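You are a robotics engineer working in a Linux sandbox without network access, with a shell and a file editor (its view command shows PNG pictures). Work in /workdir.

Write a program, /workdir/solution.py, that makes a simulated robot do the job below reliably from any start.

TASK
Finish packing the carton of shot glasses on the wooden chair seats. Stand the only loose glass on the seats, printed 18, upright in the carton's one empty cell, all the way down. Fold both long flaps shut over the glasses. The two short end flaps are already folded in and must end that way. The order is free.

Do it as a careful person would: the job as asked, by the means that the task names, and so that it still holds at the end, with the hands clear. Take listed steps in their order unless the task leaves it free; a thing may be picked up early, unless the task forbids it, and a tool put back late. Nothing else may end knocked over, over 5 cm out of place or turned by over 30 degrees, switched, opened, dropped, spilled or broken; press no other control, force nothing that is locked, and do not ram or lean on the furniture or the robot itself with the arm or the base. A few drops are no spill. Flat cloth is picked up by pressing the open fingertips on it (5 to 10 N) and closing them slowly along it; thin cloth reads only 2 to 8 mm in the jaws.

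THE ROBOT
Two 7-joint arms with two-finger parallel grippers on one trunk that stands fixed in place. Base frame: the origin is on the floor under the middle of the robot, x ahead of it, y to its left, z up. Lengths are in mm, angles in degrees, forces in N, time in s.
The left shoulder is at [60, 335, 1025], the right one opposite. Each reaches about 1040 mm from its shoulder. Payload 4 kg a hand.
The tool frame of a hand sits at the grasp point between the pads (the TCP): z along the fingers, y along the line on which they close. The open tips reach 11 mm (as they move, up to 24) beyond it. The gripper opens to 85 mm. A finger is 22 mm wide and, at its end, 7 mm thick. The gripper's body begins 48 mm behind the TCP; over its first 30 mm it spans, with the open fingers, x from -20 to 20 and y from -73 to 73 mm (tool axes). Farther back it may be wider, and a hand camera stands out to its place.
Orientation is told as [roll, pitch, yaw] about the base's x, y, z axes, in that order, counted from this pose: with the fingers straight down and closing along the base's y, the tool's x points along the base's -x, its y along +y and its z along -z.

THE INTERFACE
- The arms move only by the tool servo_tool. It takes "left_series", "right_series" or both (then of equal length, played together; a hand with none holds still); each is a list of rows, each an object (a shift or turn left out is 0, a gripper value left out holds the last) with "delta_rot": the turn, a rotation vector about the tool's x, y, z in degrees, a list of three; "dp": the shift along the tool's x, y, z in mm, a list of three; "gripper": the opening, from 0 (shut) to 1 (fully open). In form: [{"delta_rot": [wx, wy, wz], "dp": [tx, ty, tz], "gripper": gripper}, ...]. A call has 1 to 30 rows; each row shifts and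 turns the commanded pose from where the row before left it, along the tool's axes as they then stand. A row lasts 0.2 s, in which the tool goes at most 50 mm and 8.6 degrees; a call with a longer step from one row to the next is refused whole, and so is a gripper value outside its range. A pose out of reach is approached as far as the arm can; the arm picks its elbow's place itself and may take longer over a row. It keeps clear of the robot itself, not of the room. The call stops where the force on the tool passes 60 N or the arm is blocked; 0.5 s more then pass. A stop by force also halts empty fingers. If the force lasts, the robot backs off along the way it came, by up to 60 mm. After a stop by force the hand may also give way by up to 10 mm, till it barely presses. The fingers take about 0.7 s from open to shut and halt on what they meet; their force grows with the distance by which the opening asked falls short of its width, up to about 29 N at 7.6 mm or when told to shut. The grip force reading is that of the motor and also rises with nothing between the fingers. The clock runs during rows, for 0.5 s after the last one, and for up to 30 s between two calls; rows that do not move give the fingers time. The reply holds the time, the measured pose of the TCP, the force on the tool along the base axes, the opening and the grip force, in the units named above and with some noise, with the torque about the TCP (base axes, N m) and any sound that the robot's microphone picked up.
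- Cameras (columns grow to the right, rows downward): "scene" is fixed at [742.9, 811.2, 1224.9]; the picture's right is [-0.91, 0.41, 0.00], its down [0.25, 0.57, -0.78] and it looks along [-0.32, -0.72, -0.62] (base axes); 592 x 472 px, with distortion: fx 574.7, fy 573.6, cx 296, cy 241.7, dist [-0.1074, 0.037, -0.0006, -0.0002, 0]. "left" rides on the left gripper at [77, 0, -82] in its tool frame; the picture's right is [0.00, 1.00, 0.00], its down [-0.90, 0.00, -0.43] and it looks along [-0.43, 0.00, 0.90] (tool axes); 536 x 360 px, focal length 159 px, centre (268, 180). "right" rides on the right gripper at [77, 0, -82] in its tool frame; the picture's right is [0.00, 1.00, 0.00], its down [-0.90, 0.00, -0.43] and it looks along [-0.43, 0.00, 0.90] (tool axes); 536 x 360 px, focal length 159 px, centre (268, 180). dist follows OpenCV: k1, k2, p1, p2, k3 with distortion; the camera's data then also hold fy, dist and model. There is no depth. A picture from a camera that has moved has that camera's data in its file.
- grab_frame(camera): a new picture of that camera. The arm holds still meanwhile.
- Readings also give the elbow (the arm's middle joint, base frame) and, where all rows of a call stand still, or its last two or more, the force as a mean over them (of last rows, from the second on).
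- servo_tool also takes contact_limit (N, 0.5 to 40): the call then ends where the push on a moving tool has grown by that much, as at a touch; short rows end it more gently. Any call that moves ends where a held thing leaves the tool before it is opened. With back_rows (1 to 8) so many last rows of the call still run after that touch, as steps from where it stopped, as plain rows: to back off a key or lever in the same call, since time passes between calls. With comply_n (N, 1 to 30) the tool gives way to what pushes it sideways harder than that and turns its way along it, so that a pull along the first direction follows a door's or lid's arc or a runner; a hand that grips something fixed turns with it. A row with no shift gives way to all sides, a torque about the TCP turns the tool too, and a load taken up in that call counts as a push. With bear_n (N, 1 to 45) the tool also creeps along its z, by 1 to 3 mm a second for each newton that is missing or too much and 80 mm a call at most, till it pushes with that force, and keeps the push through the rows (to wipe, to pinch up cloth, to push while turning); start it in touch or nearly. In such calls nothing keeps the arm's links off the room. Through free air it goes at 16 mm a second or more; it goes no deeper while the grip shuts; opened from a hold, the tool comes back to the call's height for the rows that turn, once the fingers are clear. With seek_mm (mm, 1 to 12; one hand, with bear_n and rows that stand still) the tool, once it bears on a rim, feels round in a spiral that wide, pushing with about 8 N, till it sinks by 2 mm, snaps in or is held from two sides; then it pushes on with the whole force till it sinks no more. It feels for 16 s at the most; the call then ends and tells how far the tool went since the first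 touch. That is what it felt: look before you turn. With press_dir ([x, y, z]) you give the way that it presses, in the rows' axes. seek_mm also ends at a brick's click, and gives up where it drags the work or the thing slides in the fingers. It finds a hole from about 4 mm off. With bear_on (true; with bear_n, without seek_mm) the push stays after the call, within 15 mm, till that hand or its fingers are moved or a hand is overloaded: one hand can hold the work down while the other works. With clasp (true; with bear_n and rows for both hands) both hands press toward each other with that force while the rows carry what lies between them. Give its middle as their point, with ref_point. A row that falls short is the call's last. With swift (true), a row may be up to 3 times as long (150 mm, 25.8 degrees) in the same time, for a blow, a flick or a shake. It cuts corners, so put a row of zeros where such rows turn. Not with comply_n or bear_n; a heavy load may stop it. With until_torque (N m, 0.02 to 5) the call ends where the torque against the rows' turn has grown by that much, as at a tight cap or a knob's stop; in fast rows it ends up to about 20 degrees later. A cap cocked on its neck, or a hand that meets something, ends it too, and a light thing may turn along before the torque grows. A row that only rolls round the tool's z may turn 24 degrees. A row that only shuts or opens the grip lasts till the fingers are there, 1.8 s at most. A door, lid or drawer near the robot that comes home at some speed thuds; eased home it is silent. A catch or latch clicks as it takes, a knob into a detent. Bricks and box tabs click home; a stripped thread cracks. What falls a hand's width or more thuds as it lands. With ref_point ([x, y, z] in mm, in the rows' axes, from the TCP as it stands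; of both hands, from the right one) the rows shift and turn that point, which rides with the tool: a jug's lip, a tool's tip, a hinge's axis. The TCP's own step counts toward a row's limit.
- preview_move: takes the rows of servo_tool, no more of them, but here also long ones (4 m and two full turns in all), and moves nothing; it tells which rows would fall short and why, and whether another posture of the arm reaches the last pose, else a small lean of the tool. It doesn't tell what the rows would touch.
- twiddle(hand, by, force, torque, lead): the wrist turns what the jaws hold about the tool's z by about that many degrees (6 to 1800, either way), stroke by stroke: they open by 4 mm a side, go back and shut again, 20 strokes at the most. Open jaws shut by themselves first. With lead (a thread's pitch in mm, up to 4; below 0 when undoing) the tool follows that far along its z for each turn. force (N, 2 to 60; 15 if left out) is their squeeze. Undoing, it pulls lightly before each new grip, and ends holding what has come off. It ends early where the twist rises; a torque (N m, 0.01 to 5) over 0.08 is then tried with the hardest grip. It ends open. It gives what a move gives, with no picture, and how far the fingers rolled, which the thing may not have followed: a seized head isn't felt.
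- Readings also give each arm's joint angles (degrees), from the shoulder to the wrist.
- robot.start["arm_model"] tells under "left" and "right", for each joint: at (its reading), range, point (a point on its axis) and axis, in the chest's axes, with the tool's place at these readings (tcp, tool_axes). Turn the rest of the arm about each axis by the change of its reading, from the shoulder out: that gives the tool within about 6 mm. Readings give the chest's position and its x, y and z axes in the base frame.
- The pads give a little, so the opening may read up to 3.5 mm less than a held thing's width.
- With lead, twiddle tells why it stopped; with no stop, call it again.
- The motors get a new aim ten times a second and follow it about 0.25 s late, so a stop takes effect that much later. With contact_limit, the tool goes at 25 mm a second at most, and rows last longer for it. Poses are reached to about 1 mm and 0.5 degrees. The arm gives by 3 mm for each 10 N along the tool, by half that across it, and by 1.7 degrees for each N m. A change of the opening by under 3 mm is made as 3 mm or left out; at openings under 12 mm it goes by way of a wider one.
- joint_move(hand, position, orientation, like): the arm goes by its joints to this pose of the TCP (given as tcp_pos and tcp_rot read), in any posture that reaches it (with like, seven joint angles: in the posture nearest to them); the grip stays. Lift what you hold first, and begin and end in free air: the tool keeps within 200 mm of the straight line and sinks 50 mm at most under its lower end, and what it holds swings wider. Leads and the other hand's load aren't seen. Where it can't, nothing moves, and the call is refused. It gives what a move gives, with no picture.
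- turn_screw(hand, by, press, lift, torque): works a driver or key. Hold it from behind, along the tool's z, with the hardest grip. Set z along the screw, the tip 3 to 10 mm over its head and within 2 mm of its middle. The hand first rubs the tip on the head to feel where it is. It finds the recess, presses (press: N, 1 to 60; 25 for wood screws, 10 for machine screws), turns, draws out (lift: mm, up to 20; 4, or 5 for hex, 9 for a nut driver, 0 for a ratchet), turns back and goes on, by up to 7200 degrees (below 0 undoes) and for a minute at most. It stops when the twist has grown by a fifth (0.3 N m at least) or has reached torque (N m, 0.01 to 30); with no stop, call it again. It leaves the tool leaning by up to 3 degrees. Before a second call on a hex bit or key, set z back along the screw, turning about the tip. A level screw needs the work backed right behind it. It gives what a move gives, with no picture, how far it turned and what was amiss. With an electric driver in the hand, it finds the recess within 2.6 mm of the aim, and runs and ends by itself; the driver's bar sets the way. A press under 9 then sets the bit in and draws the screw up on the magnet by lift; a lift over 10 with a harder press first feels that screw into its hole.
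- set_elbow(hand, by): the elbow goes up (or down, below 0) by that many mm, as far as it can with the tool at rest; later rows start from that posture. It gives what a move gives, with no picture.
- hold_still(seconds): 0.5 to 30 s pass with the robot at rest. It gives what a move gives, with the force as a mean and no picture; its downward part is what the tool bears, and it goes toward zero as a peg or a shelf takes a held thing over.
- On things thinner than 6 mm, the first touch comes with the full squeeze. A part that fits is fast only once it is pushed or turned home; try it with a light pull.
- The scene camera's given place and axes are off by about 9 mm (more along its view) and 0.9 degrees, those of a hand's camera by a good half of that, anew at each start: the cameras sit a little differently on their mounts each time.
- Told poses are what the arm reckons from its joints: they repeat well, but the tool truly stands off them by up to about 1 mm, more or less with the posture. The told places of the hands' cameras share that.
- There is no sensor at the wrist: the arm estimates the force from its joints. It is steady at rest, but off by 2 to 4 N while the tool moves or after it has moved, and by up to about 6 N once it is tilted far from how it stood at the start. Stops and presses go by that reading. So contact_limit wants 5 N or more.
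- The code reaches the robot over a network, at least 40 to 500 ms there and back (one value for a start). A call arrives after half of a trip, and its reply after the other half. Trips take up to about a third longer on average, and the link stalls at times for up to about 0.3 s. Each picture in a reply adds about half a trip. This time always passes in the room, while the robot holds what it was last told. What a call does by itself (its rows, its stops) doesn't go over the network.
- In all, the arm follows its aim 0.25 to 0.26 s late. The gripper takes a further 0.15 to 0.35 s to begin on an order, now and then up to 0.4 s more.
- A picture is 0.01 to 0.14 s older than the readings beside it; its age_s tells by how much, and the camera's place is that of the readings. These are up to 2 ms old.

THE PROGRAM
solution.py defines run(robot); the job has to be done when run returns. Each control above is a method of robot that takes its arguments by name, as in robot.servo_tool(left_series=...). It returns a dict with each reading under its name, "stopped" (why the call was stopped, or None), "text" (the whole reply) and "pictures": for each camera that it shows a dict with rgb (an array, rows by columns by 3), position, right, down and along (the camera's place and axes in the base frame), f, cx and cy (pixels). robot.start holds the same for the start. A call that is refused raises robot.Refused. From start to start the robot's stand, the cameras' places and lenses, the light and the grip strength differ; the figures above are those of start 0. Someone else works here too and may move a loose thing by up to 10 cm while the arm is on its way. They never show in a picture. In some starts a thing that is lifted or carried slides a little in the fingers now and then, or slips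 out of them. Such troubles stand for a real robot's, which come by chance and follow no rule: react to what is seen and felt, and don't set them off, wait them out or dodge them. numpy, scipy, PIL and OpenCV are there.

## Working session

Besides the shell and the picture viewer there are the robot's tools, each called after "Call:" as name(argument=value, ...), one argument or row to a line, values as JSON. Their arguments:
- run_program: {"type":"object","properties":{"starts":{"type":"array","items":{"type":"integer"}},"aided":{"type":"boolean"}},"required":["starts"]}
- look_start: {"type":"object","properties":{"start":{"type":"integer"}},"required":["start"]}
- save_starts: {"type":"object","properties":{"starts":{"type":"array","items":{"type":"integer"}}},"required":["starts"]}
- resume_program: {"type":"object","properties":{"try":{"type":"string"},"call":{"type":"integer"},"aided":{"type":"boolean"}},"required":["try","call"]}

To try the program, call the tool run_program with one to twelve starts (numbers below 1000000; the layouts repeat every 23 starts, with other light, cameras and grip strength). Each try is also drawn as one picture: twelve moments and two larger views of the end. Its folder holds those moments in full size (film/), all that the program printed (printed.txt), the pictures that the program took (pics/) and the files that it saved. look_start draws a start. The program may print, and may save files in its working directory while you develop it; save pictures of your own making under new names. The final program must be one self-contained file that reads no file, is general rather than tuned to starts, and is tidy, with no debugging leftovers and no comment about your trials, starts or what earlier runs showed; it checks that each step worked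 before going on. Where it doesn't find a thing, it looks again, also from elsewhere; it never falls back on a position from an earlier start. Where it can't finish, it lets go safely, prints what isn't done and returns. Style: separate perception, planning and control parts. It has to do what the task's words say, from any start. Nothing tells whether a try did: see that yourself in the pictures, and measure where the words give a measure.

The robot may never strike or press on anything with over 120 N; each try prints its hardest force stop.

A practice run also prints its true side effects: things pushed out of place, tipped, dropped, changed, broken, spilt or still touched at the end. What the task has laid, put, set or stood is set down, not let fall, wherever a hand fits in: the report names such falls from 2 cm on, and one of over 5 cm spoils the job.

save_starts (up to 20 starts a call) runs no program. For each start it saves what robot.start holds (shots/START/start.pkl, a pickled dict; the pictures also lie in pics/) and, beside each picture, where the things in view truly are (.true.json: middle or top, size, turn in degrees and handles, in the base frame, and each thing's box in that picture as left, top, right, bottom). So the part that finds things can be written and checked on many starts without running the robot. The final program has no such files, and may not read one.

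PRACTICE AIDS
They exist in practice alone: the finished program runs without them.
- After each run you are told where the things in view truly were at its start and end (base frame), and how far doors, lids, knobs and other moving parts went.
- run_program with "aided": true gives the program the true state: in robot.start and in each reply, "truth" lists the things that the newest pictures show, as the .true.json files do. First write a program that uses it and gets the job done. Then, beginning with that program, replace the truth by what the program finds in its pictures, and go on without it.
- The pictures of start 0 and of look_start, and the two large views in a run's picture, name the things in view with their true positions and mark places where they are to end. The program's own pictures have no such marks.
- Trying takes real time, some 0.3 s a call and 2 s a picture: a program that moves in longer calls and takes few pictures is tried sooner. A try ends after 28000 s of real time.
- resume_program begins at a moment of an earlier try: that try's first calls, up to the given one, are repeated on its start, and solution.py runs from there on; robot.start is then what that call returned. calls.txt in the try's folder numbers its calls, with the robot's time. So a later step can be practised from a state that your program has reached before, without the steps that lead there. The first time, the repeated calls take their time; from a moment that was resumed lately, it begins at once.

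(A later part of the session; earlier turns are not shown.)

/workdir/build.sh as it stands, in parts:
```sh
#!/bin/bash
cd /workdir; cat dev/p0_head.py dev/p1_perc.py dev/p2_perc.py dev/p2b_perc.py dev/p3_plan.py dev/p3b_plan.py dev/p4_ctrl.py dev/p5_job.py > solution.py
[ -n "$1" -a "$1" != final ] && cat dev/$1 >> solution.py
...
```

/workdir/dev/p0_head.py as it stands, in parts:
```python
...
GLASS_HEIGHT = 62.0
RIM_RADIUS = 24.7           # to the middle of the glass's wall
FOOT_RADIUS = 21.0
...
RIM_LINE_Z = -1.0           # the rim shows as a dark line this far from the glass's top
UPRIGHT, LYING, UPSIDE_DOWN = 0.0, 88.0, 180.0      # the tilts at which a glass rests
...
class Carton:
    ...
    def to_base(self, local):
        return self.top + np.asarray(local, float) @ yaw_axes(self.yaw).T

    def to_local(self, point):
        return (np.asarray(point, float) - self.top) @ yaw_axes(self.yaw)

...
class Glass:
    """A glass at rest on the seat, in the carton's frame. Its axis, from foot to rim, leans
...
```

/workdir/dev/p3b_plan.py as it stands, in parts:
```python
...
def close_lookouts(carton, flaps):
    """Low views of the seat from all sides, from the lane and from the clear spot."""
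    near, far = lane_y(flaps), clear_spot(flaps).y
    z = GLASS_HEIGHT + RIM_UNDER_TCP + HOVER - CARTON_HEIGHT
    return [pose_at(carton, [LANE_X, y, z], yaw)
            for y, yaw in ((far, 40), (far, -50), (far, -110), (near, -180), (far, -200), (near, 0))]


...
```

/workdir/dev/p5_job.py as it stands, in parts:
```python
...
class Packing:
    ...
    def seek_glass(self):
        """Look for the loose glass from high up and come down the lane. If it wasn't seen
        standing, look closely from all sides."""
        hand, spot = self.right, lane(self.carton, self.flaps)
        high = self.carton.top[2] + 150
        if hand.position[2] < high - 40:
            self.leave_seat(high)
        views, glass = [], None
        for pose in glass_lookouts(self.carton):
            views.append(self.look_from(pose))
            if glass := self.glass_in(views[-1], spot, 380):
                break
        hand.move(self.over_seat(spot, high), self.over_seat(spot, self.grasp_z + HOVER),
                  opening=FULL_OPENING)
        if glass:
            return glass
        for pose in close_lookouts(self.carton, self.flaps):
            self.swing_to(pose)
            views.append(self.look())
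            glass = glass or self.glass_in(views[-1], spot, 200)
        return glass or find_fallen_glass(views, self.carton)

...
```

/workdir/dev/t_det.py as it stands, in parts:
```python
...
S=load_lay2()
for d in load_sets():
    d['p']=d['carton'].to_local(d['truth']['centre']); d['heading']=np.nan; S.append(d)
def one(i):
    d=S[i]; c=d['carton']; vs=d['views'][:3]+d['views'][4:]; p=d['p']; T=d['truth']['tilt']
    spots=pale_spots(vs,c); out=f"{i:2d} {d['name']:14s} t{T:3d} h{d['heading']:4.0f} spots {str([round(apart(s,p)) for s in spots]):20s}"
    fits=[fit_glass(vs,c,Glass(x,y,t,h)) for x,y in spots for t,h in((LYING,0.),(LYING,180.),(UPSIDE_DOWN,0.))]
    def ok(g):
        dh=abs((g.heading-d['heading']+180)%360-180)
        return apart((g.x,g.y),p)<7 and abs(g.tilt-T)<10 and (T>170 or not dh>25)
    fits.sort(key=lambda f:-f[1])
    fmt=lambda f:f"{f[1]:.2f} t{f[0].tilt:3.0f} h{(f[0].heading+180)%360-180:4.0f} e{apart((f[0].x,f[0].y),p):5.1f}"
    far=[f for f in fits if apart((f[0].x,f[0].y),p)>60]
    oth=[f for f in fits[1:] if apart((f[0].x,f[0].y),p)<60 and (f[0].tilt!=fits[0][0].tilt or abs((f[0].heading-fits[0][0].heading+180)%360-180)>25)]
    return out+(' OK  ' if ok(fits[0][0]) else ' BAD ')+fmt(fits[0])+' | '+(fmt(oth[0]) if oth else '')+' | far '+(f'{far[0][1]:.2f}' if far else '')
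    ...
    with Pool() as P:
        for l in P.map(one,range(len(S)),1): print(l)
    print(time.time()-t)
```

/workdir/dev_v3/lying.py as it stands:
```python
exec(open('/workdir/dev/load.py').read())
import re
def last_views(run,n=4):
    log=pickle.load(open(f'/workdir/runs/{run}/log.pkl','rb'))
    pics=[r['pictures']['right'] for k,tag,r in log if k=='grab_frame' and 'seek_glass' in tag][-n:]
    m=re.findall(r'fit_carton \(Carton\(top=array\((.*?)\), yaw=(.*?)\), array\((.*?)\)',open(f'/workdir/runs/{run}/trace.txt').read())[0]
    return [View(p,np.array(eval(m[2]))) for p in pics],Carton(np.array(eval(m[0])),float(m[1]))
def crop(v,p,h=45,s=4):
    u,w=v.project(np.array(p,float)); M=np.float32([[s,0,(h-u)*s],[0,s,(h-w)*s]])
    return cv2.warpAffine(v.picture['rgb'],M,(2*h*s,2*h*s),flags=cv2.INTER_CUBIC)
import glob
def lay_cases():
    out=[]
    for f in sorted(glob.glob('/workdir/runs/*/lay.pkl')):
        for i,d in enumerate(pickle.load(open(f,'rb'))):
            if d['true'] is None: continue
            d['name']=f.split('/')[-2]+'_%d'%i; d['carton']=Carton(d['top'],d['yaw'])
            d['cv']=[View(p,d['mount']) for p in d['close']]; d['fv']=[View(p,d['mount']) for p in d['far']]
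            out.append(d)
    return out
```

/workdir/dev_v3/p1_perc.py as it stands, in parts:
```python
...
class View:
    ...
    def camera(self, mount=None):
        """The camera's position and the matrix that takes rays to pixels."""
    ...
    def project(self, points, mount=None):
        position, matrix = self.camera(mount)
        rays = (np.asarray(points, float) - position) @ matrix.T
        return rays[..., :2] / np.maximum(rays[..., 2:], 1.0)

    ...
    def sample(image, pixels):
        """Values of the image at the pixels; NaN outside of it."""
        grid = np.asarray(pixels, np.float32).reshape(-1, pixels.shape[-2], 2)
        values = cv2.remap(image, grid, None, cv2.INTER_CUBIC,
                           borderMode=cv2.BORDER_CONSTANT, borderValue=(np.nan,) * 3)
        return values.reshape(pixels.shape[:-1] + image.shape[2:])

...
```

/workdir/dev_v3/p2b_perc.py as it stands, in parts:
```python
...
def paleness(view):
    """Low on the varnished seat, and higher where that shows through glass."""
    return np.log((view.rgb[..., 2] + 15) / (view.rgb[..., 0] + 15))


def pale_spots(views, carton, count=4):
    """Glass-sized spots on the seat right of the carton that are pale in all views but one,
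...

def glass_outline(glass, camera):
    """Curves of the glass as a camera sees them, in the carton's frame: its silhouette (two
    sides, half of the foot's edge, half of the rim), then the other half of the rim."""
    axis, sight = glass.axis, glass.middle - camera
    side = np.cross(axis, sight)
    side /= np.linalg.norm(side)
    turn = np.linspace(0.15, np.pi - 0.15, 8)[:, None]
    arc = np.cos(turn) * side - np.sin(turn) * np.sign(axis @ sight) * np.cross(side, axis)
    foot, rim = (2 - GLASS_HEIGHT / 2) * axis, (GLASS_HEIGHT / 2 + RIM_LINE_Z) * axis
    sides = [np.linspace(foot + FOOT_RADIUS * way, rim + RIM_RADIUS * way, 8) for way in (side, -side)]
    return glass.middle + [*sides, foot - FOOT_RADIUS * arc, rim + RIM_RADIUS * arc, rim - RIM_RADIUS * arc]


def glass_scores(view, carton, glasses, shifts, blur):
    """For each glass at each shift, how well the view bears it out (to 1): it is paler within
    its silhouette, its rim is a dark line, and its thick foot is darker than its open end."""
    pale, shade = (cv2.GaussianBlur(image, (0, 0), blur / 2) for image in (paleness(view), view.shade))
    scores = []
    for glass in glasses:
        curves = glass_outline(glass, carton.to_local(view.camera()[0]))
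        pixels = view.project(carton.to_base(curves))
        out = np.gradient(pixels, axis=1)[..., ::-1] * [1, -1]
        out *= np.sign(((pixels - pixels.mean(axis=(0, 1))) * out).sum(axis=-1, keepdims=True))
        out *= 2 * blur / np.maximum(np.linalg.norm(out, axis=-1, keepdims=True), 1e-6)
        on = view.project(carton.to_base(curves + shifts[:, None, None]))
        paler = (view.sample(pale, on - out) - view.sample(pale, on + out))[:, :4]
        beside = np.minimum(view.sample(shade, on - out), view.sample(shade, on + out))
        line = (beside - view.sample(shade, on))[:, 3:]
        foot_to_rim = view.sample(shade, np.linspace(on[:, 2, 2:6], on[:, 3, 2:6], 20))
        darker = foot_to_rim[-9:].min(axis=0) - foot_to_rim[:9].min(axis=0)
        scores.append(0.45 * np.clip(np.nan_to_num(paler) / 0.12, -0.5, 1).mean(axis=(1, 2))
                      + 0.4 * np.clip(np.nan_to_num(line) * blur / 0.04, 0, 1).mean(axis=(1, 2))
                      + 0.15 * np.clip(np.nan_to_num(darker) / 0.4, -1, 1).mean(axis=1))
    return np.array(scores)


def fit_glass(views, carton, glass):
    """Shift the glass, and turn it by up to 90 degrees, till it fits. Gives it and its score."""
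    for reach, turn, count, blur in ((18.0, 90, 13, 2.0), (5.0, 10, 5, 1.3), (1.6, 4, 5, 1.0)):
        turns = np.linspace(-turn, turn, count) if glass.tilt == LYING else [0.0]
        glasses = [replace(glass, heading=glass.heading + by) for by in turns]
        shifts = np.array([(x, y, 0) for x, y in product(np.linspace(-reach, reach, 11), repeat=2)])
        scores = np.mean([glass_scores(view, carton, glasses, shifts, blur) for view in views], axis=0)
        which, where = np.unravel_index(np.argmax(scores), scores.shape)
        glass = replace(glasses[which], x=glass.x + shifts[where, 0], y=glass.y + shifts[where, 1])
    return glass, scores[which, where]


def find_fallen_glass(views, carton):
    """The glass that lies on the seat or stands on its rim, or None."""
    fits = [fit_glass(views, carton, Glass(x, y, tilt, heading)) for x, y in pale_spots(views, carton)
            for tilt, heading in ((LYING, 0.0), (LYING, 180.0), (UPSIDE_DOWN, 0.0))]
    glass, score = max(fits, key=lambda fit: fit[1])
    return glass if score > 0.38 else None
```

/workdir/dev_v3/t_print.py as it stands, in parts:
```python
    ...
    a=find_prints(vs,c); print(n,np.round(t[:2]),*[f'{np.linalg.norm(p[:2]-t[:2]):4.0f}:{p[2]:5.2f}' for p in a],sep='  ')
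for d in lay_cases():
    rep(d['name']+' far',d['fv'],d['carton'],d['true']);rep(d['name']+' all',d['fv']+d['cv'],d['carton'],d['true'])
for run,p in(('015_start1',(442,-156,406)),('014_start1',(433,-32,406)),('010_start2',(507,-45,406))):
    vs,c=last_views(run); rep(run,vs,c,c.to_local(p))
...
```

```bash
cd /workdir; python3 - <<'E'
p=open('dev/p2b_perc.py').read()
i=p.index('def glass_outline'); j=p.index('def fit_glass')
p=p[:i]+'''def glass_outline(glass, camera):
    """Curves of the glass as a camera sees them, in the carton's frame: its silhouette (the
    two sides, then the two ends), and the near part of its foot's edge."""
    axis, sight = glass.axis, glass.middle - camera
    side = np.cross(axis, sight)
    side /= np.linalg.norm(side)
    turn = np.linspace(0.15, np.pi - 0.15, 8)[:, None]
    near, far = (np.cos(turn) * side + way * np.sin(turn) * np.cross(side, axis) for way in (-1, 1))
    foot, rim = (2 - GLASS_HEIGHT / 2) * axis, (GLASS_HEIGHT / 2 + RIM_LINE_Z) * axis
    foot_end, rim_end = (near, far) if axis @ sight < 0 else (far, near)
    sides = [np.linspace(foot + FOOT_RADIUS * way, rim + RIM_RADIUS * way, 8) for way in (side, -side)]
    ends = [foot + FOOT_RADIUS * foot_end, rim + RIM_RADIUS * rim_end]
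    return glass.middle + [*sides, *ends], glass.middle + foot + FOOT_RADIUS * near[2:6]


def glass_scores(view, carton, glasses, shifts, blur):
    """For each glass at each shift, how well the view bears it out (to 1): it is paler within
    its silhouette, its sides are dark lines, and its thick foot is a dark band."""
    def evidence(values, full, least):
        return np.clip(np.nan_to_num(values) / full, least, 1).reshape(len(shifts), -1).mean(axis=1)

    def shifted(points):
        return view.project(carton.to_base(points + shifts[:, None, None]))

    pale, shade = (cv2.GaussianBlur(image, (0, 0), blur / 2) for image in (paleness(view), view.shade))
    scores = []
    for glass in glasses:
        silhouette, foot_edge = glass_outline(glass, carton.to_local(view.camera()[0]))
        pixels = view.project(carton.to_base(silhouette))
        out = np.gradient(pixels, axis=1)[..., ::-1] * [1, -1]
        out *= np.sign(((pixels - pixels.mean(axis=(0, 1))) * out).sum(axis=-1, keepdims=True))
        out *= 2 * blur / np.maximum(np.linalg.norm(out, axis=-1, keepdims=True), 1e-6)
        on = shifted(silhouette)
        paler = view.sample(pale, on - out) - view.sample(pale, on + out)
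        line = np.minimum(view.sample(shade, on - out), view.sample(shade, on + out)) - view.sample(shade, on)
        beyond, band, body = (
            view.sample(shade, shifted(foot_edge + np.multiply.outer(along, glass.axis)[:, None])).min(axis=1)
            for along in ((-10, -7, -4), (2, 4.5, 7), (13, 16, 19)))
        scores.append(0.2 * evidence(paler[:, :2], 0.12, -1) + 0.4 * evidence(paler[:, 2:], 0.12, -1)
                      + 0.15 * evidence(line[:, :2] * blur, 0.04, 0)
                      + 0.15 * evidence(np.minimum(beyond, body) - band, 0.25, -0.5)
                      + 0.1 * evidence(body - band, 0.25, -1))
    return np.array(scores)


'''+p[j:]
open('dev/p2b_perc.py','w').write(p)
p=open('dev/t_det.py').read()
p=p.replace("d['heading']=np.nan","d['heading']={'023_start10':-175,'023_start11':173,'023_start12':-158,'023_start3':55,'023_start9':28}.get(d['name'],0)")
p=p.replace("def one(i):","""for d in lay_cases():
    d['views']=d['fv'][:3]+[None]+d['cv']; d['p']=d['true']; d['truth']={'tilt':88}; d['heading']=d.get('heading',np.nan); S.append(d)
def one(i):""")
open('dev/t_det.py','w').write(p)
E
python3 - <<'E'
exec(open('/workdir/dev/lying.py').read())
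L=lay_cases(); print(len(L),L[0].keys()); print([(len(d['fv']),len(d['cv'])) for d in L][:3], L[0]['true'])
E
cat dev/t_fit2.py; OMP_NUM_THREADS=1 python3 dev/t_det.py
```

```text
14 dict_keys(['close', 'far', 'true', 'tilt', 'heading', 'top', 'yaw', 'mount', 'name', 'carton', 'cv', 'fv'])
[(4, 4), (4, 4), (4, 4)] [ -29.65298223 -237.47934646  -45.12773424]
exec(open('/workdir/dev/t_fit.py').read().split("def refine")[0])
for n,vs,c,t in allcases():
    t0=time.time()
    fits=[fit_glass(vs,c,Glass(x,y,tl,h)) for x,y in pale_spots(vs,c) for tl,h in ((LYING,0.),(LYING,180.),(UPSIDE_DOWN,0.))]
    def ok(g): return np.hypot(g.x-t.x,g.y-t.y)<7 and g.tilt==t.tilt and (g.tilt!=LYING or abs((g.heading-t.heading+180)%360-180)<15)
    g,s=max(fits,key=lambda f:f[1])
    print(n,len(vs),t.tilt,'OK ' if ok(g) else 'BAD',f'{s:.2f} d {np.hypot(g.x-t.x,g.y-t.y):.1f} tilt {g.tilt} h {(g.heading-t.heading+180)%360-180:.0f}  rival {max(s for g,s in fits if not ok(g)):.2f} elsewhere {max([0]+[s for g,s in fits if np.hypot(g.x-t.x,g.y-t.y)>50]):.2f}',round(time.time()-t0,1))
 0 025_start13_0  t 88 h   0 spots [9, 246, 149, 275]   OK  0.47 t 88 h   0 e  0.7 | 0.33 t 88 h-170 e  5.9 | far 0.24
 1 025_start15_0  t 88 h   0 spots [241, 4, 154, 270]   OK  0.45 t 88 h  -3 e  2.1 | 0.33 t 88 h 149 e 12.9 | far 0.24
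 2 025_start18_0  t 88 h 180 spots [11, 245, 148, 273]  OK  0.35 t 88 h 177 e  1.6 | 0.26 t 88 h  -7 e  2.9 | far 0.22
 3 026_start12_0  t 88 h 180 spots [240, 9, 154, 269]   OK  0.39 t 88 h 178 e  1.9 | 0.26 t 88 h  30 e 13.0 | far 0.21
 4 026_start12_1  t 89 h -28 spots [3, 204, 132, 29]    OK  0.44 t 88 h -25 e  1.5 | 0.39 t 88 h 155 e  2.4 | far 0.21
 5 026_start12_2  t 88 h  90 spots [237, 19, 13, 147]   OK  0.52 t 88 h  93 e  3.0 | 0.23 t180 h   0 e 17.8 | far 0.22
 6 026_start19_0  t 88 h   0 spots [7, 262, 149, 234]   OK  0.40 t 88 h   0 e  0.1 | 0.26 t 88 h 147 e 10.7 | far 0.18
 7 026_start19_1  t 88 h  -8 spots [6, 257, 151, 229]   OK  0.48 t 88 h  -7 e  1.4 | 0.40 t 88 h 168 e  3.1 | far 0.18
 8 026_start19_2  t 88 h  57 spots [15, 15, 238, 134]   OK  0.56 t 88 h  57 e  1.5 | 0.38 t 88 h-114 e  2.8 | far 0.19
 9 026_start19_3  t180 h   0 spots [11, 20, 179, 152]   OK  0.54 t180 h   0 e  1.4 | 0.36 t 88 h -95 e  8.9 | far 0.19
10 026_start19_4  t180 h   0 spots [6, 131, 103, 105]   OK  0.53 t180 h   0 e  1.8 | 0.34 t 88 h -17 e  7.3 | far 0.17
11 026_start4_0   t 88 h 180 spots [233, 8, 154, 263]   OK  0.41 t 88 h-180 e  2.2 | 0.28 t 88 h  -7 e  2.7 | far 0.20
12 026_start9_0   t 88 h 180 spots [240, 9, 149, 269]   OK  0.45 t 88 h 178 e  0.4 | 0.29 t 88 h -12 e  4.4 | far 0.22
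13 026_start9_1   t 88 h  81 spots [238, 17, 18, 140]   OK  0.56 t 88 h  80 e  1.1 | 0.19 t180 h   0 e 17.7 | far 0.22
14 026_start9_2   t 88 h -10 spots [3, 234, 146, 264]   OK  0.52 t 88 h -10 e  1.0 | 0.41 t 88 h 171 e  2.3 | far 0.22
15 026_start9_3   t180 h   0 spots [6, 25, 148, 69]     OK  0.57 t180 h   0 e  1.1 | 0.37 t 88 h  32 e  4.7 | far 0.23
16 026_start9_4   t180 h   0 spots [5, 109, 135, 31]    OK  0.52 t180 h   0 e  1.3 | 0.40 t 88 h -16 e  5.5 | far 0.19
17 029_start12_0  t 88 h 180 spots [235, 9, 158, 265]   OK  0.48 t 88 h 178 e  2.2 | 0.35 t 88 h   5 e  4.3 | far 0.21
18 023_start10    t 88 h-175 spots [6, 26, 92, 36]      OK  0.72 t 88 h-175 e  0.6 | 0.49 t 88 h  -2 e  1.6 | far 0.24
19 023_start11    t 88 h 173 spots [7, 23, 129, 35]     OK  0.70 t 88 h 175 e  1.1 | 0.47 t 88 h  -7 e  2.3 | far 0.21
20 023_start12    t 89 h-158 spots [8, 22, 38, 125]     OK  0.75 t 88 h-158 e  0.8 | 0.55 t 88 h  23 e  3.7 | far 0.24
21 023_start3     t 89 h  55 spots [7, 25, 90, 113]     OK  0.67 t 88 h  57 e  1.8 | 0.44 t 88 h-129 e  5.8 | far 0.26
22 023_start9     t 88 h  28 spots [10, 21, 94, 120]    OK  0.64 t 88 h  28 e  1.1 | 0.43 t 88 h-155 e  3.7 | far 0.24
23 024_start10    t 88 h   0 spots [6, 237, 153, 267]   OK  0.46 t 88 h  -2 e  2.9 | 0.31 t 88 h 138 e 11.1 | far 0.23
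24 024_start10    t 88 h   0 spots [6, 235, 151, 265]   OK  0.44 t 88 h   0 e  2.8 | 0.31 t 88 h 138 e 11.1 | far 0.24
25 024_start7     t180 h   0 spots [1, 103, 30, 32]     OK  0.56 t180 h   0 e  2.1 | 0.34 t 88 h -14 e  4.2 | far 0.23
26 024_start7     t180 h   0 spots [7, 87, 32, 35]      OK  0.46 t180 h   0 e  2.0 | 0.32 t 88 h -87 e  3.6 | far 0.19
27 024_start7     t180 h   0 spots [9, 87, 30, 36]      OK  0.46 t180 h   0 e  1.8 | 0.32 t 88 h -28 e 20.3 | far 0.18
28 016_start0_0   t 88 h-160 spots [12, 19, 99, 41]     OK  0.65 t 88 h-162 e  1.7 | 0.51 t 88 h  15 e  4.9 | far 0.25
29 016_start0_1   t 88 h  44 spots [12, 20, 118, 38]    OK  0.65 t 88 h  43 e  5.3 | 0.48 t 88 h-136 e  5.2 | far 0.21
30 016_start0_2   t 88 h 171 spots [5, 26, 84, 35]      OK  0.77 t 88 h 170 e  1.7 | 0.51 t 88 h  -9 e  3.9 | far 0.22
31 017_start1_0   t 88 h  77 spots [2, 79, 32, 29]      OK  0.59 t 88 h  78 e  2.8 | 0.39 t 88 h -97 e  7.5 | far 0.21
32 017_start1_1   t 88 h -88 spots [8, 24, 36, 56]      OK  0.64 t 88 h -88 e  1.0 | 0.35 t 88 h  85 e 50.6 | far 0.19
33 017_start4_0   t 88 h  82 spots [5, 222, 79, 27]     OK  0.59 t 88 h  80 e  1.1 | 0.43 t 88 h -94 e  3.5 | far 0.23
34 017_start4_1   t 88 h 128 spots [7, 85, 194, 26]     OK  0.67 t 88 h 127 e  1.0 | 0.49 t 88 h -50 e  2.7 | far 0.23
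35 017_start4_2   t 88 h 132 spots [7, 84, 211, 26]     OK  0.65 t 88 h 128 e  0.4 | 0.47 t 88 h -45 e  4.0 | far 0.23
36 017_start4_3   t 88 h 180 spots [6, 243, 26, 36]     OK  0.63 t 88 h 178 e  0.8 | 0.45 t 88 h  -7 e  4.9 | far 0.20
37 017_start5_0   t 88 h-160 spots [13, 186, 214, 19]   OK  0.51 t 88 h-162 e  2.0 | 0.41 t 88 h  22 e  3.5 | far 0.27
38 017_start7_0   t 88 h-143 spots [13, 18, 117, 147]   OK  0.63 t 88 h-143 e  1.7 | 0.54 t 88 h  35 e  3.7 | far 0.24
39 017_start7_1   t 88 h  25 spots [7, 26, 112, 39]     OK  0.65 t 88 h  26 e  2.6 | 0.47 t 88 h-164 e  9.0 | far 0.25
40 017_start7_2   t 88 h 110 spots [1, 29, 76, 31]      OK  0.73 t 88 h 112 e  2.3 | 0.44 t 88 h -95 e  6.4 | far 0.17
41 017_start7_3   t 88 h 180 spots [9, 22, 82, 40]      OK  0.69 t 88 h 178 e  1.7 | 0.46 t 88 h  -5 e  4.3 | far 0.19
120.74525189399719
```

```bash
cd /workdir; python3 - <<'E'
p=open('dev/p2b_perc.py').read()
p=p.replace('''    """The glass that lies on the seat or stands on its rim, or None."""
    fits = [fit_glass(views, carton, Glass(x, y, tilt, heading)) for x, y in pale_spots(views, carton)
            for tilt, heading in ((LYING, 0.0), (LYING, 180.0), (UPSIDE_DOWN, 0.0))]''','''    """The glass on the seat, whichever way it rests, or None."""
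    fits = [fit_glass(views, carton, Glass(x, y, tilt, heading)) for x, y in pale_spots(views, carton)
            for tilt, heading in ((LYING, 0.0), (LYING, 180.0), (UPSIDE_DOWN, 0.0), (UPRIGHT, 0.0))]''').replace("score > 0.38","score > 0.32")
open('dev/p2b_perc.py','w').write(p)
p=open('dev/p5_job.py').read()
p=p.replace('''        for pose in close_lookouts(self.carton, self.flaps):
''','''        views.pop()         # from over the carton, the flap hides too much of the seat
        for pose in close_lookouts(self.carton, self.flaps):
''')
open('dev/p5_job.py','w').write(p)
p=open('dev/t_det.py').read()
p=p.replace("(UPSIDE_DOWN,0.))]","(UPSIDE_DOWN,0.),(UPRIGHT,0.))]").replace("range(len(S)),1","[i for i,d in enumerate(S) if d['truth']['tilt']>170 or i<5],1")
open('dev/t_det.py','w').write(p)
E
OMP_NUM_THREADS=1 python3 dev/t_det.py; sed -i "s/^KINDS=.*/KINDS=['wall','upside']; SEED=0/" dev/p8_fall.py; ./build.sh p8_fall.py; rm -rf dev_v4; cp -r dev dev_v4; rm -f dev_v4/*.pkl
```

```text
 0 025_start13_0  t 88 h   0 spots [9, 246, 149, 275]   OK  0.47 t 88 h   0 e  0.7 | 0.33 t 88 h-170 e  5.9 | far 0.24
 1 025_start15_0  t 88 h   0 spots [241, 4, 154, 270]   OK  0.45 t 88 h  -3 e  2.1 | 0.33 t 88 h 149 e 12.9 | far 0.24
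 2 025_start18_0  t 88 h 180 spots [11, 245, 148, 273]  OK  0.35 t 88 h 177 e  1.6 | 0.26 t 88 h  -7 e  2.9 | far 0.22
 3 026_start12_0  t 88 h 180 spots [240, 9, 154, 269]   OK  0.39 t 88 h 178 e  1.9 | 0.26 t 88 h  30 e 13.0 | far 0.21
 4 026_start12_1  t 89 h -28 spots [3, 204, 132, 29]    OK  0.44 t 88 h -25 e  1.5 | 0.39 t 88 h 155 e  2.4 | far 0.21
 9 026_start19_3  t180 h   0 spots [11, 20, 179, 152]   OK  0.54 t180 h   0 e  1.4 | 0.36 t 88 h -95 e  8.9 | far 0.19
10 026_start19_4  t180 h   0 spots [6, 131, 103, 105]   OK  0.53 t180 h   0 e  1.8 | 0.38 t  0 h   0 e  2.6 | far 0.17
15 026_start9_3   t180 h   0 spots [6, 25, 148, 69]     OK  0.57 t180 h   0 e  1.1 | 0.37 t 88 h  32 e  4.7 | far 0.23
16 026_start9_4   t180 h   0 spots [5, 109, 135, 31]    OK  0.52 t180 h   0 e  1.3 | 0.40 t  0 h   0 e  2.4 | far 0.19
25 024_start7     t180 h   0 spots [1, 103, 30, 32]     OK  0.56 t180 h   0 e  2.1 | 0.36 t  0 h   0 e  5.7 | far 0.23
26 024_start7     t180 h   0 spots [7, 87, 32, 35]      OK  0.46 t180 h   0 e  2.0 | 0.36 t  0 h   0 e  4.7 | far 0.19
27 024_start7     t180 h   0 spots [9, 87, 30, 36]      OK  0.46 t180 h   0 e  1.8 | 0.36 t  0 h   0 e  6.1 | far 0.18
41.9661922454834
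```

Call:
run_program(
  starts=[7,10,17,20,21,22],
  aided=true,
)

```text
start 7: the program ran to its end; ended at 525 s after 237 calls; force stops 0; side effects: none; picture: runs/032_start7/film.png
truly, at the start (base frame, mm): glass middle [440.0, -200.0, 413.0], turned 180.0 degrees; carton B second row middle cell top [463.0, 120.0, 385.0], turned 180.0 degrees; carton b wide flap middle [490.0, 18.0, 499.0], turned to 112.0 degrees (shut 0.0, open 170.0); carton b narrow flap middle [490.0, 216.0, 483.0], turned to 112.0 degrees (shut 0.0, open 170.0); ring light head middle [602.0, -335.0, 813.0], turned to 0.0 degrees (shut -55.0, open 8.0); smallest bag pack middle [683.0, 325.0, 438.0]; short bag pack middle [670.0, 320.0, 422.0], turned -94.0 degrees; medium bag pack middle [660.0, 317.0, 406.0], turned -88.0 degrees; right wooden chair middle [610.0, -239.0, 495.0], turned 178.0 degrees; long bag pack middle [656.0, 315.0, 390.0], turned -92.0 degrees; ring light middle [628.0, -309.0, 556.0], turned 180.0 degrees; glass middle [518.0, 65.0, 416.0], turned -115.0 degrees; glass middle [518.0, 175.0, 416.0], turned -109.0 degrees; glass middle [573.0, 65.0, 416.0], turned -33.0 degrees; carton b far dust flap middle [581.0, 120.0, 450.0], turned to -0.0 degrees (shut 0.0, open 125.0); glass middle [573.0, 175.0, 416.0], turned 33.0 degrees
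truly, at the end (base frame, mm): carton B second row middle cell top [463.0, 120.0, 385.0], turned 180.0 degrees; carton b wide flap middle [490.0, 86.0, 452.0], turned to -0.0 degrees (shut 0.0, open 170.0); carton b narrow flap middle [490.0, 171.0, 452.0], turned to -0.0 degrees (shut 0.0, open 170.0); ring light head middle [602.0, -335.0, 813.0], turned to 0.2 degrees (shut -55.0, open 8.0); carton b near dust flap middle [399.0, 120.0, 450.0], turned to -0.0 degrees (shut 0.0, open 125.0); glass middle [408.0, 65.0, 416.0], turned -18.0 degrees; glass middle [408.0, 175.0, 416.0], turned 120.0 degrees; glass middle [463.0, 65.0, 416.0], turned -173.0 degrees; glass middle [463.0, 175.0, 416.0], turned 37.0 degrees; glass middle [518.0, 65.0, 416.0], turned -115.0 degrees; glass middle [518.0, 175.0, 416.0], turned -109.0 degrees; right wooden chair middle [610.0, -239.0, 495.0], turned 178.0 degrees; smallest bag pack middle [683.0, 325.0, 438.0]; glass middle [408.0, 120.0, 416.0], turned -144.0 degrees; glass middle [573.0, 175.0, 416.0], turned 33.0 degrees; short bag pack middle [670.0, 320.0, 422.0], turned -94.0 degrees
truly, parts that move: carton b wide flap turns from 0 (shut) to 170 (open) degrees: 112 at the start, -0 to 112 on the way, -0 at the end; carton b narrow flap turns from 0 (shut) to 170 (open) degrees: 112 at the start, -0 to 112 on the way, -0 at the end; ring light head turns from -55 (shut) to 8 (open) degrees: 0 at the start, 0 to 0.2 on the way, 0.2 at the end; carton b far dust flap turns from 0 (shut) to 125 (open) degrees: -0 at the start, -0 to -0 on the way, -0 at the end; ring light power button slides from 0 (shut) to 2 (open) mm: -0 at the start, -0 to -0 on the way, -0 at the end; carton b near dust flap turns from 0 (shut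) to 125 (open) degrees: -0 at the start, -0 to -0 on the way, -0 at the end
laid wall Glass(x=-61.893916508418705, y=-110, tilt=88.0, heading=np.float64(0.0))
Done: the glass stands in its cell and both long flaps are shut.

start 10: the program ran to its end; ended at 524 s after 236 calls; force stops 0; side effects: none; picture: runs/032_start10/film.png
truly, at the start (base frame, mm): glass middle [440.0, -200.0, 413.0], turned 180.0 degrees; carton B second row middle cell top [463.0, 120.0, 385.0], turned 180.0 degrees; carton b wide flap middle [490.0, 18.0, 499.0], turned to 112.0 degrees (shut 0.0, open 170.0); carton b narrow flap middle [490.0, 216.0, 483.0], turned to 112.0 degrees (shut 0.0, open 170.0); ring light head middle [602.0, -335.0, 813.0], turned to 0.0 degrees (shut -55.0, open 8.0); glass middle [463.0, 175.0, 416.0], turned 37.0 degrees; smallest bag pack middle [683.0, 325.0, 438.0]; glass middle [518.0, 175.0, 416.0], turned -109.0 degrees; carton b near dust flap middle [399.0, 120.0, 450.0], turned to -0.0 degrees (shut 0.0, open 125.0); glass middle [408.0, 175.0, 416.0], turned 120.0 degrees; short bag pack middle [670.0, 320.0, 422.0], turned -94.0 degrees; glass middle [573.0, 175.0, 416.0], turned 33.0 degrees; carton b far dust flap middle [581.0, 120.0, 450.0], turned to -0.0 degrees (shut 0.0, open 125.0); medium bag pack middle [660.0, 317.0, 406.0], turned -88.0 degrees; right wooden chair middle [610.0, -239.0, 495.0], turned 178.0 degrees; left wooden chair middle [628.0, 184.0, 495.0], turned 178.0 degrees
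truly, at the end (base frame, mm): glass middle [463.0, 121.0, 416.0], turned 135.0 degrees; carton b wide flap middle [490.0, 86.0, 452.0], turned to -0.0 degrees (shut 0.0, open 170.0); carton b narrow flap middle [490.0, 170.0, 452.0], turned to -0.0 degrees (shut 0.0, open 170.0); ring light head middle [602.0, -335.0, 813.0], turned to 0.2 degrees (shut -55.0, open 8.0); carton b near dust flap middle [399.0, 120.0, 450.0], turned to -0.0 degrees (shut 0.0, open 125.0); glass middle [408.0, 65.0, 416.0], turned -18.0 degrees; glass middle [408.0, 175.0, 416.0], turned 120.0 degrees; glass middle [463.0, 65.0, 416.0], turned -173.0 degrees; glass middle [463.0, 175.0, 416.0], turned 37.0 degrees; glass middle [518.0, 65.0, 416.0], turned -115.0 degrees; glass middle [518.0, 175.0, 416.0], turned -109.0 degrees; right wooden chair middle [610.0, -239.0, 495.0], turned 178.0 degrees; smallest bag pack middle [683.0, 325.0, 438.0]; glass middle [408.0, 120.0, 416.0], turned -144.0 degrees; short bag pack middle [670.0, 320.0, 422.0], turned -94.0 degrees; glass middle [573.0, 65.0, 416.0], turned -33.0 degrees
truly, parts that move: carton b wide flap turns from 0 (shut) to 170 (open) degrees: 112 at the start, -0 to 112 on the way, -0 at the end; carton b narrow flap turns from 0 (shut) to 170 (open) degrees: 112 at the start, -0 to 112 on the way, -0 at the end; ring light head turns from -55 (shut) to 8 (open) degrees: 0 at the start, 0 to 0.2 on the way, 0.2 at the end; carton b near dust flap turns from 0 (shut) to 125 (open) degrees: -0 at the start, -0 to -0 on the way, -0 at the end; carton b far dust flap turns from 0 (shut) to 125 (open) degrees: -0 at the start, -0 to -0 on the way, -0 at the end; ring light power button slides from 0 (shut) to 2 (open) mm: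 -0 at the start, -0 to -0 on the way, -0 at the end
laid wall Glass(x=-49.706825223648764, y=-110, tilt=88.0, heading=np.float64(0.0))
Done: the glass stands in its cell and both long flaps are shut.

start 17: the program ran to its end; ended at 212 s after 117 calls; force stops 0; side effects: none; picture: runs/032_start17/film.png
truly, at the start (base frame, mm): glass middle [490.0, -200.0, 413.0], turned 180.0 degrees; carton B second row middle cell top [513.0, 120.0, 385.0], turned 180.0 degrees; carton b wide flap middle [540.0, 18.0, 499.0], turned to 112.0 degrees (shut 0.0, open 170.0); carton b narrow flap middle [540.0, 216.0, 483.0], turned to 112.0 degrees (shut 0.0, open 170.0); ring light head middle [652.0, -335.0, 813.0], turned to 0.0 degrees (shut -55.0, open 8.0); glass middle [645.0, 650.0, 781.0], turned -85.0 degrees; right wooden chair middle [660.0, -239.0, 495.0], turned 178.0 degrees; carton b near dust flap middle [449.0, 120.0, 450.0], turned to -0.0 degrees (shut 0.0, open 125.0); glass middle [513.0, 65.0, 416.0], turned -173.0 degrees; ring light middle [678.0, -309.0, 556.0], turned 180.0 degrees; glass middle [568.0, 65.0, 416.0], turned -115.0 degrees; glass middle [513.0, 175.0, 416.0], turned 37.0 degrees; glass middle [458.0, 65.0, 416.0], turned -18.0 degrees; glass middle [715.0, 650.0, 781.0], turned -73.0 degrees; carton b far dust flap middle [631.0, 120.0, 450.0], turned to -0.0 degrees (shut 0.0, open 125.0); glass middle [458.0, 175.0, 416.0], turned 120.0 degrees
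truly, at the end (base frame, mm): glass middle [512.0, 123.0, 416.0], turned 135.0 degrees; carton B second row middle cell top [513.0, 120.0, 385.0], turned 180.0 degrees; carton b wide flap middle [540.0, 86.0, 452.0], turned to -0.0 degrees (shut 0.0, open 170.0); carton b narrow flap middle [540.0, 170.0, 452.0], turned to -0.0 degrees (shut 0.0, open 170.0); ring light head middle [652.0, -335.0, 813.0], turned to 0.1 degrees (shut -55.0, open 8.0); glass middle [645.0, 650.0, 781.0], turned -85.0 degrees; carton b near dust flap middle [449.0, 120.0, 450.0], turned to -0.0 degrees (shut 0.0, open 125.0); glass middle [715.0, 650.0, 781.0], turned -73.0 degrees; glass middle [458.0, 175.0, 416.0], turned 120.0 degrees; glass middle [458.0, 65.0, 416.0], turned -18.0 degrees; glass middle [513.0, 175.0, 416.0], turned 37.0 degrees; glass middle [513.0, 65.0, 416.0], turned -173.0 degrees; glass middle [568.0, 175.0, 416.0], turned -109.0 degrees; glass middle [568.0, 65.0, 416.0], turned -115.0 degrees; right wooden chair middle [660.0, -239.0, 495.0], turned 178.0 degrees; smallest bag pack middle [733.0, 325.0, 438.0]
truly, parts that move: carton b wide flap turns from 0 (shut) to 170 (open) degrees: 112 at the start, -0 to 112 on the way, -0 at the end; carton b narrow flap turns from 0 (shut) to 170 (open) degrees: 112 at the start, -0 to 112 on the way, -0 at the end; ring light head turns from -55 (shut) to 8 (open) degrees: 0 at the start, 0 to 0.1 on the way, 0.1 at the end; carton b near dust flap turns from 0 (shut) to 125 (open) degrees: -0 at the start, -0 to -0 on the way, -0 at the end; carton b far dust flap turns from 0 (shut) to 125 (open) degrees: -0 at the start, -0 to -0 on the way, -0 at the end; ring light power button slides from 0 (shut) to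 2 (open) mm: -0 at the start, -0 to -0 on the way, -0 at the end
harness lost it
laid wall Glass(x=-45.0, y=np.float64(-284.76834323650894), tilt=88.0, heading=180.0)
Done: the glass stands in its cell and both long flaps are shut.

start 20: the program crashed; ended at 34 s after 18 calls; force stops 0; side effects: none; picture: runs/032_start20/film.png
truly, at the start (base frame, mm): glass middle [490.0, -200.0, 413.0], turned 180.0 degrees; carton B second row middle cell top [513.0, 120.0, 385.0], turned 180.0 degrees; carton b wide flap middle [540.0, 18.0, 499.0], turned to 112.0 degrees (shut 0.0, open 170.0); carton b narrow flap middle [540.0, 216.0, 483.0], turned to 112.0 degrees (shut 0.0, open 170.0); ring light head middle [652.0, -335.0, 813.0], turned to 0.0 degrees (shut -55.0, open 8.0); carton b near dust flap middle [449.0, 120.0, 450.0], turned to -0.0 degrees (shut 0.0, open 125.0); right wooden chair middle [660.0, -239.0, 495.0], turned 178.0 degrees; glass middle [458.0, 175.0, 416.0], turned 120.0 degrees; ring light middle [678.0, -309.0, 556.0], turned 180.0 degrees; glass middle [513.0, 175.0, 416.0], turned 37.0 degrees; glass middle [513.0, 65.0, 416.0], turned -173.0 degrees; glass middle [568.0, 65.0, 416.0], turned -115.0 degrees; glass middle [458.0, 65.0, 416.0], turned -18.0 degrees; glass middle [568.0, 175.0, 416.0], turned -109.0 degrees; glass middle [623.0, 65.0, 416.0], turned -33.0 degrees; carton b far dust flap middle [631.0, 120.0, 450.0], turned to -0.0 degrees (shut 0.0, open 125.0)
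truly, at the end (base frame, mm): glass middle [512.0, -107.0, 413.0], turned 174.0 degrees; carton B second row middle cell top [513.0, 120.0, 385.0], turned 180.0 degrees; carton b wide flap middle [540.0, 18.0, 499.0], turned to 112.0 degrees (shut 0.0, open 170.0); carton b narrow flap middle [540.0, 216.0, 483.0], turned to 112.0 degrees (shut 0.0, open 170.0); ring light power button middle [634.0, -322.0, 406.0], slid to -0.0 (shut 0.0, open 2.0); right wooden chair middle [660.0, -239.0, 495.0], turned 178.0 degrees; ring light middle [678.0, -309.0, 556.0], turned 180.0 degrees; glass middle [513.0, 65.0, 416.0], turned -173.0 degrees; glass middle [458.0, 65.0, 416.0], turned -18.0 degrees; glass middle [568.0, 65.0, 416.0], turned -115.0 degrees; glass middle [623.0, 65.0, 416.0], turned -33.0 degrees; carton b near dust flap middle [449.0, 120.0, 450.0], turned to -0.0 degrees (shut 0.0, open 125.0); glass middle [458.0, 120.0, 416.0], turned -144.0 degrees; divider middle [540.0, 120.0, 413.0], turned 180.0 degrees; carton middle [540.0, 120.0, 416.0], turned 180.0 degrees; glass middle [568.0, 120.0, 416.0], turned -118.0 degrees
truly, parts that move: carton b wide flap turns from 0 (shut) to 170 (open) degrees: 112 at the start, 112 to 112 on the way, 112 at the end; carton b narrow flap turns from 0 (shut) to 170 (open) degrees: 112 at the start, 112 to 112 on the way, 112 at the end; ring light head turns from -55 (shut) to 8 (open) degrees: 0 at the start, 0 to 0 on the way, 0 at the end; carton b near dust flap turns from 0 (shut) to 125 (open) degrees: -0 at the start, -0 to -0 on the way, -0 at the end; carton b far dust flap turns from 0 (shut) to 125 (open) degrees: -0 at the start, -0 to -0 on the way, -0 at the end; ring light power button slides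 from 0 (shut) to 2 (open) mm: -0 at the start, -0 to -0 on the way, -0 at the end
Traceback (most recent call last):
  File "solution.py", line 1373, in run
    try: _run(Spy())
         ~~~~^^^^^^^
  File "solution.py", line 1320, in run
    h.move(grasp_pose(c,g,20)); h.move(grasp_pose(c,g,HOVER)); g=job.glass_nearby()
           ~~~~~~~~~~^^^^^^^^
  File "solution.py", line 622, in grasp_pose
    back, left = max(0.0, glass.x - LANE_X), max(0.0, WRIST_END_Y - glass.y)
                          ^^^^^^^
AttributeError: 'NoneType' object has no attribute 'x'

start 21: the program ran to its end; ended at 188 s after 102 calls; force stops 0; side effects: none; picture: runs/032_start21/film.png
truly, at the start (base frame, mm): glass middle [490.0, -200.0, 413.0], turned -180.0 degrees; carton B second row middle cell top [512.0, 120.0, 385.0], turned 180.0 degrees; carton b wide flap middle [540.0, 18.0, 499.0], turned to 112.0 degrees (shut 0.0, open 170.0); carton b narrow flap middle [540.0, 216.0, 483.0], turned to 112.0 degrees (shut 0.0, open 170.0); ring light head middle [652.0, -335.0, 813.0], turned to 0.0 degrees (shut -55.0, open 8.0); smallest bag pack middle [733.0, 325.0, 438.0]; right wooden chair middle [660.0, -239.0, 495.0], turned 178.0 degrees; short bag pack middle [720.0, 320.0, 422.0], turned -94.0 degrees; ring light middle [678.0, -308.0, 556.0], turned 180.0 degrees; medium bag pack middle [710.0, 317.0, 406.0], turned -88.0 degrees; long bag pack middle [706.0, 315.0, 390.0], turned -92.0 degrees; ring light power button middle [634.0, -322.0, 406.0], slid to -0.0 (shut 0.0, open 2.0); left wooden chair middle [678.0, 184.0, 495.0], turned 178.0 degrees; glass middle [568.0, 65.0, 416.0], turned -115.0 degrees; glass middle [513.0, 65.0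, 416.0], turned -173.0 degrees; glass middle [623.0, 65.0, 416.0], turned -33.0 degrees
truly, at the end (base frame, mm): carton B second row middle cell top [513.0, 120.0, 385.0], turned 180.0 degrees; carton b wide flap middle [540.0, 87.0, 452.0], turned to -0.0 degrees (shut 0.0, open 170.0); carton b narrow flap middle [540.0, 171.0, 452.0], turned to -0.0 degrees (shut 0.0, open 170.0); ring light head middle [652.0, -335.0, 813.0], turned to 0.1 degrees (shut -55.0, open 8.0); carton b near dust flap middle [449.0, 120.0, 450.0], turned to -0.0 degrees (shut 0.0, open 125.0); glass middle [458.0, 65.0, 416.0], turned -18.0 degrees; glass middle [458.0, 175.0, 416.0], turned 120.0 degrees; glass middle [513.0, 65.0, 416.0], turned -173.0 degrees; glass middle [513.0, 175.0, 416.0], turned 37.0 degrees; glass middle [568.0, 65.0, 416.0], turned -115.0 degrees; glass middle [568.0, 175.0, 416.0], turned -109.0 degrees; right wooden chair middle [660.0, -239.0, 495.0], turned 178.0 degrees; glass middle [458.0, 120.0, 416.0], turned -144.0 degrees; smallest bag pack middle [733.0, 325.0, 438.0]; ring light middle [678.0, -308.0, 556.0], turned 180.0 degrees; glass middle [623.0, 65.0, 416.0], turned -33.0 degrees
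truly, parts that move: carton b wide flap turns from 0 (shut) to 170 (open) degrees: 112 at the start, -0 to 112 on the way, -0 at the end; carton b narrow flap turns from 0 (shut) to 170 (open) degrees: 112 at the start, -0 to 112 on the way, -0 at the end; ring light head turns from -55 (shut) to 8 (open) degrees: 0 at the start, 0 to 0.1 on the way, 0.1 at the end; ring light power button slides from 0 (shut) to 2 (open) mm: -0 at the start, -0 to -0 on the way, -0 at the end; carton b near dust flap turns from 0 (shut) to 125 (open) degrees: -0 at the start, -0 to -0 on the way, -0 at the end; carton b far dust flap turns from 0 (shut) to 125 (open) degrees: -0 at the start, -0 to -0 on the way, -0 at the end
harness lost it
laid wall Glass(x=-45.0, y=np.float64(-284.76834323650894), tilt=88.0, heading=180.0)
Done: the glass stands in its cell and both long flaps are shut.

start 22: the program ran to its end; ended at 193 s after 102 calls; force stops 0; side effects: none; picture: runs/032_start22/film.png
truly, at the start (base frame, mm): glass middle [490.0, -200.0, 413.0], turned 180.0 degrees; carton B second row middle cell top [513.0, 120.0, 385.0], turned 180.0 degrees; carton b wide flap middle [540.0, 18.0, 499.0], turned to 112.0 degrees (shut 0.0, open 170.0); carton b narrow flap middle [540.0, 216.0, 483.0], turned to 112.0 degrees (shut 0.0, open 170.0); ring light head middle [652.0, -335.0, 813.0], turned to 0.0 degrees (shut -55.0, open 8.0); glass middle [458.0, 175.0, 416.0], turned 120.0 degrees; carton b near dust flap middle [449.0, 120.0, 450.0], turned to -0.0 degrees (shut 0.0, open 125.0); glass middle [513.0, 175.0, 416.0], turned 37.0 degrees; glass middle [568.0, 175.0, 416.0], turned -109.0 degrees; smallest bag pack middle [733.0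, 325.0, 438.0]; glass middle [458.0, 120.0, 416.0], turned -144.0 degrees; glass middle [623.0, 175.0, 416.0], turned 33.0 degrees; short bag pack middle [720.0, 320.0, 422.0], turned -94.0 degrees; divider middle [540.0, 120.0, 413.0], turned 180.0 degrees; carton b far dust flap middle [631.0, 120.0, 450.0], turned to -0.0 degrees (shut 0.0, open 125.0); glass middle [513.0, 65.0, 416.0], turned -173.0 degrees
truly, at the end (base frame, mm): glass middle [512.0, 121.0, 416.0], turned 135.0 degrees; carton b wide flap middle [540.0, 86.0, 452.0], turned to -0.0 degrees (shut 0.0, open 170.0); carton b narrow flap middle [540.0, 170.0, 452.0], turned to -0.0 degrees (shut 0.0, open 170.0); ring light head middle [652.0, -335.0, 813.0], turned to 0.1 degrees (shut -55.0, open 8.0); carton b near dust flap middle [449.0, 120.0, 450.0], turned to -0.0 degrees (shut 0.0, open 125.0); glass middle [458.0, 175.0, 416.0], turned 120.0 degrees; glass middle [458.0, 65.0, 416.0], turned -18.0 degrees; glass middle [513.0, 175.0, 416.0], turned 37.0 degrees; glass middle [513.0, 65.0, 416.0], turned -173.0 degrees; glass middle [568.0, 175.0, 416.0], turned -109.0 degrees; glass middle [568.0, 65.0, 416.0], turned -115.0 degrees; right wooden chair middle [660.0, -239.0, 495.0], turned 178.0 degrees; glass middle [458.0, 120.0, 416.0], turned -144.0 degrees; smallest bag pack middle [733.0, 325.0, 438.0]; ring light middle [678.0, -309.0, 556.0], turned 180.0 degrees; glass middle [623.0, 175.0, 416.0], turned 33.0 degrees
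truly, parts that move: carton b wide flap turns from 0 (shut) to 170 (open) degrees: 112 at the start, -0 to 112 on the way, -0 at the end; carton b narrow flap turns from 0 (shut) to 170 (open) degrees: 112 at the start, -0 to 112 on the way, -0 at the end; ring light head turns from -55 (shut) to 8 (open) degrees: 0 at the start, 0 to 0.1 on the way, 0.1 at the end; carton b near dust flap turns from 0 (shut) to 125 (open) degrees: -0 at the start, -0 to -0 on the way, -0 at the end; carton b far dust flap turns from 0 (shut) to 125 (open) degrees: -0 at the start, -0 to -0 on the way, -0 at the end; ring light power button slides from 0 (shut) to 2 (open) mm: -0 at the start, -0 to -0 on the way, -0 at the end
harness lost it
laid upside Glass(x=-45.0, y=np.float64(-282.33679495453003), tilt=88.0, heading=180.0)
Done: the glass stands in its cell and both long flaps are shut.
```

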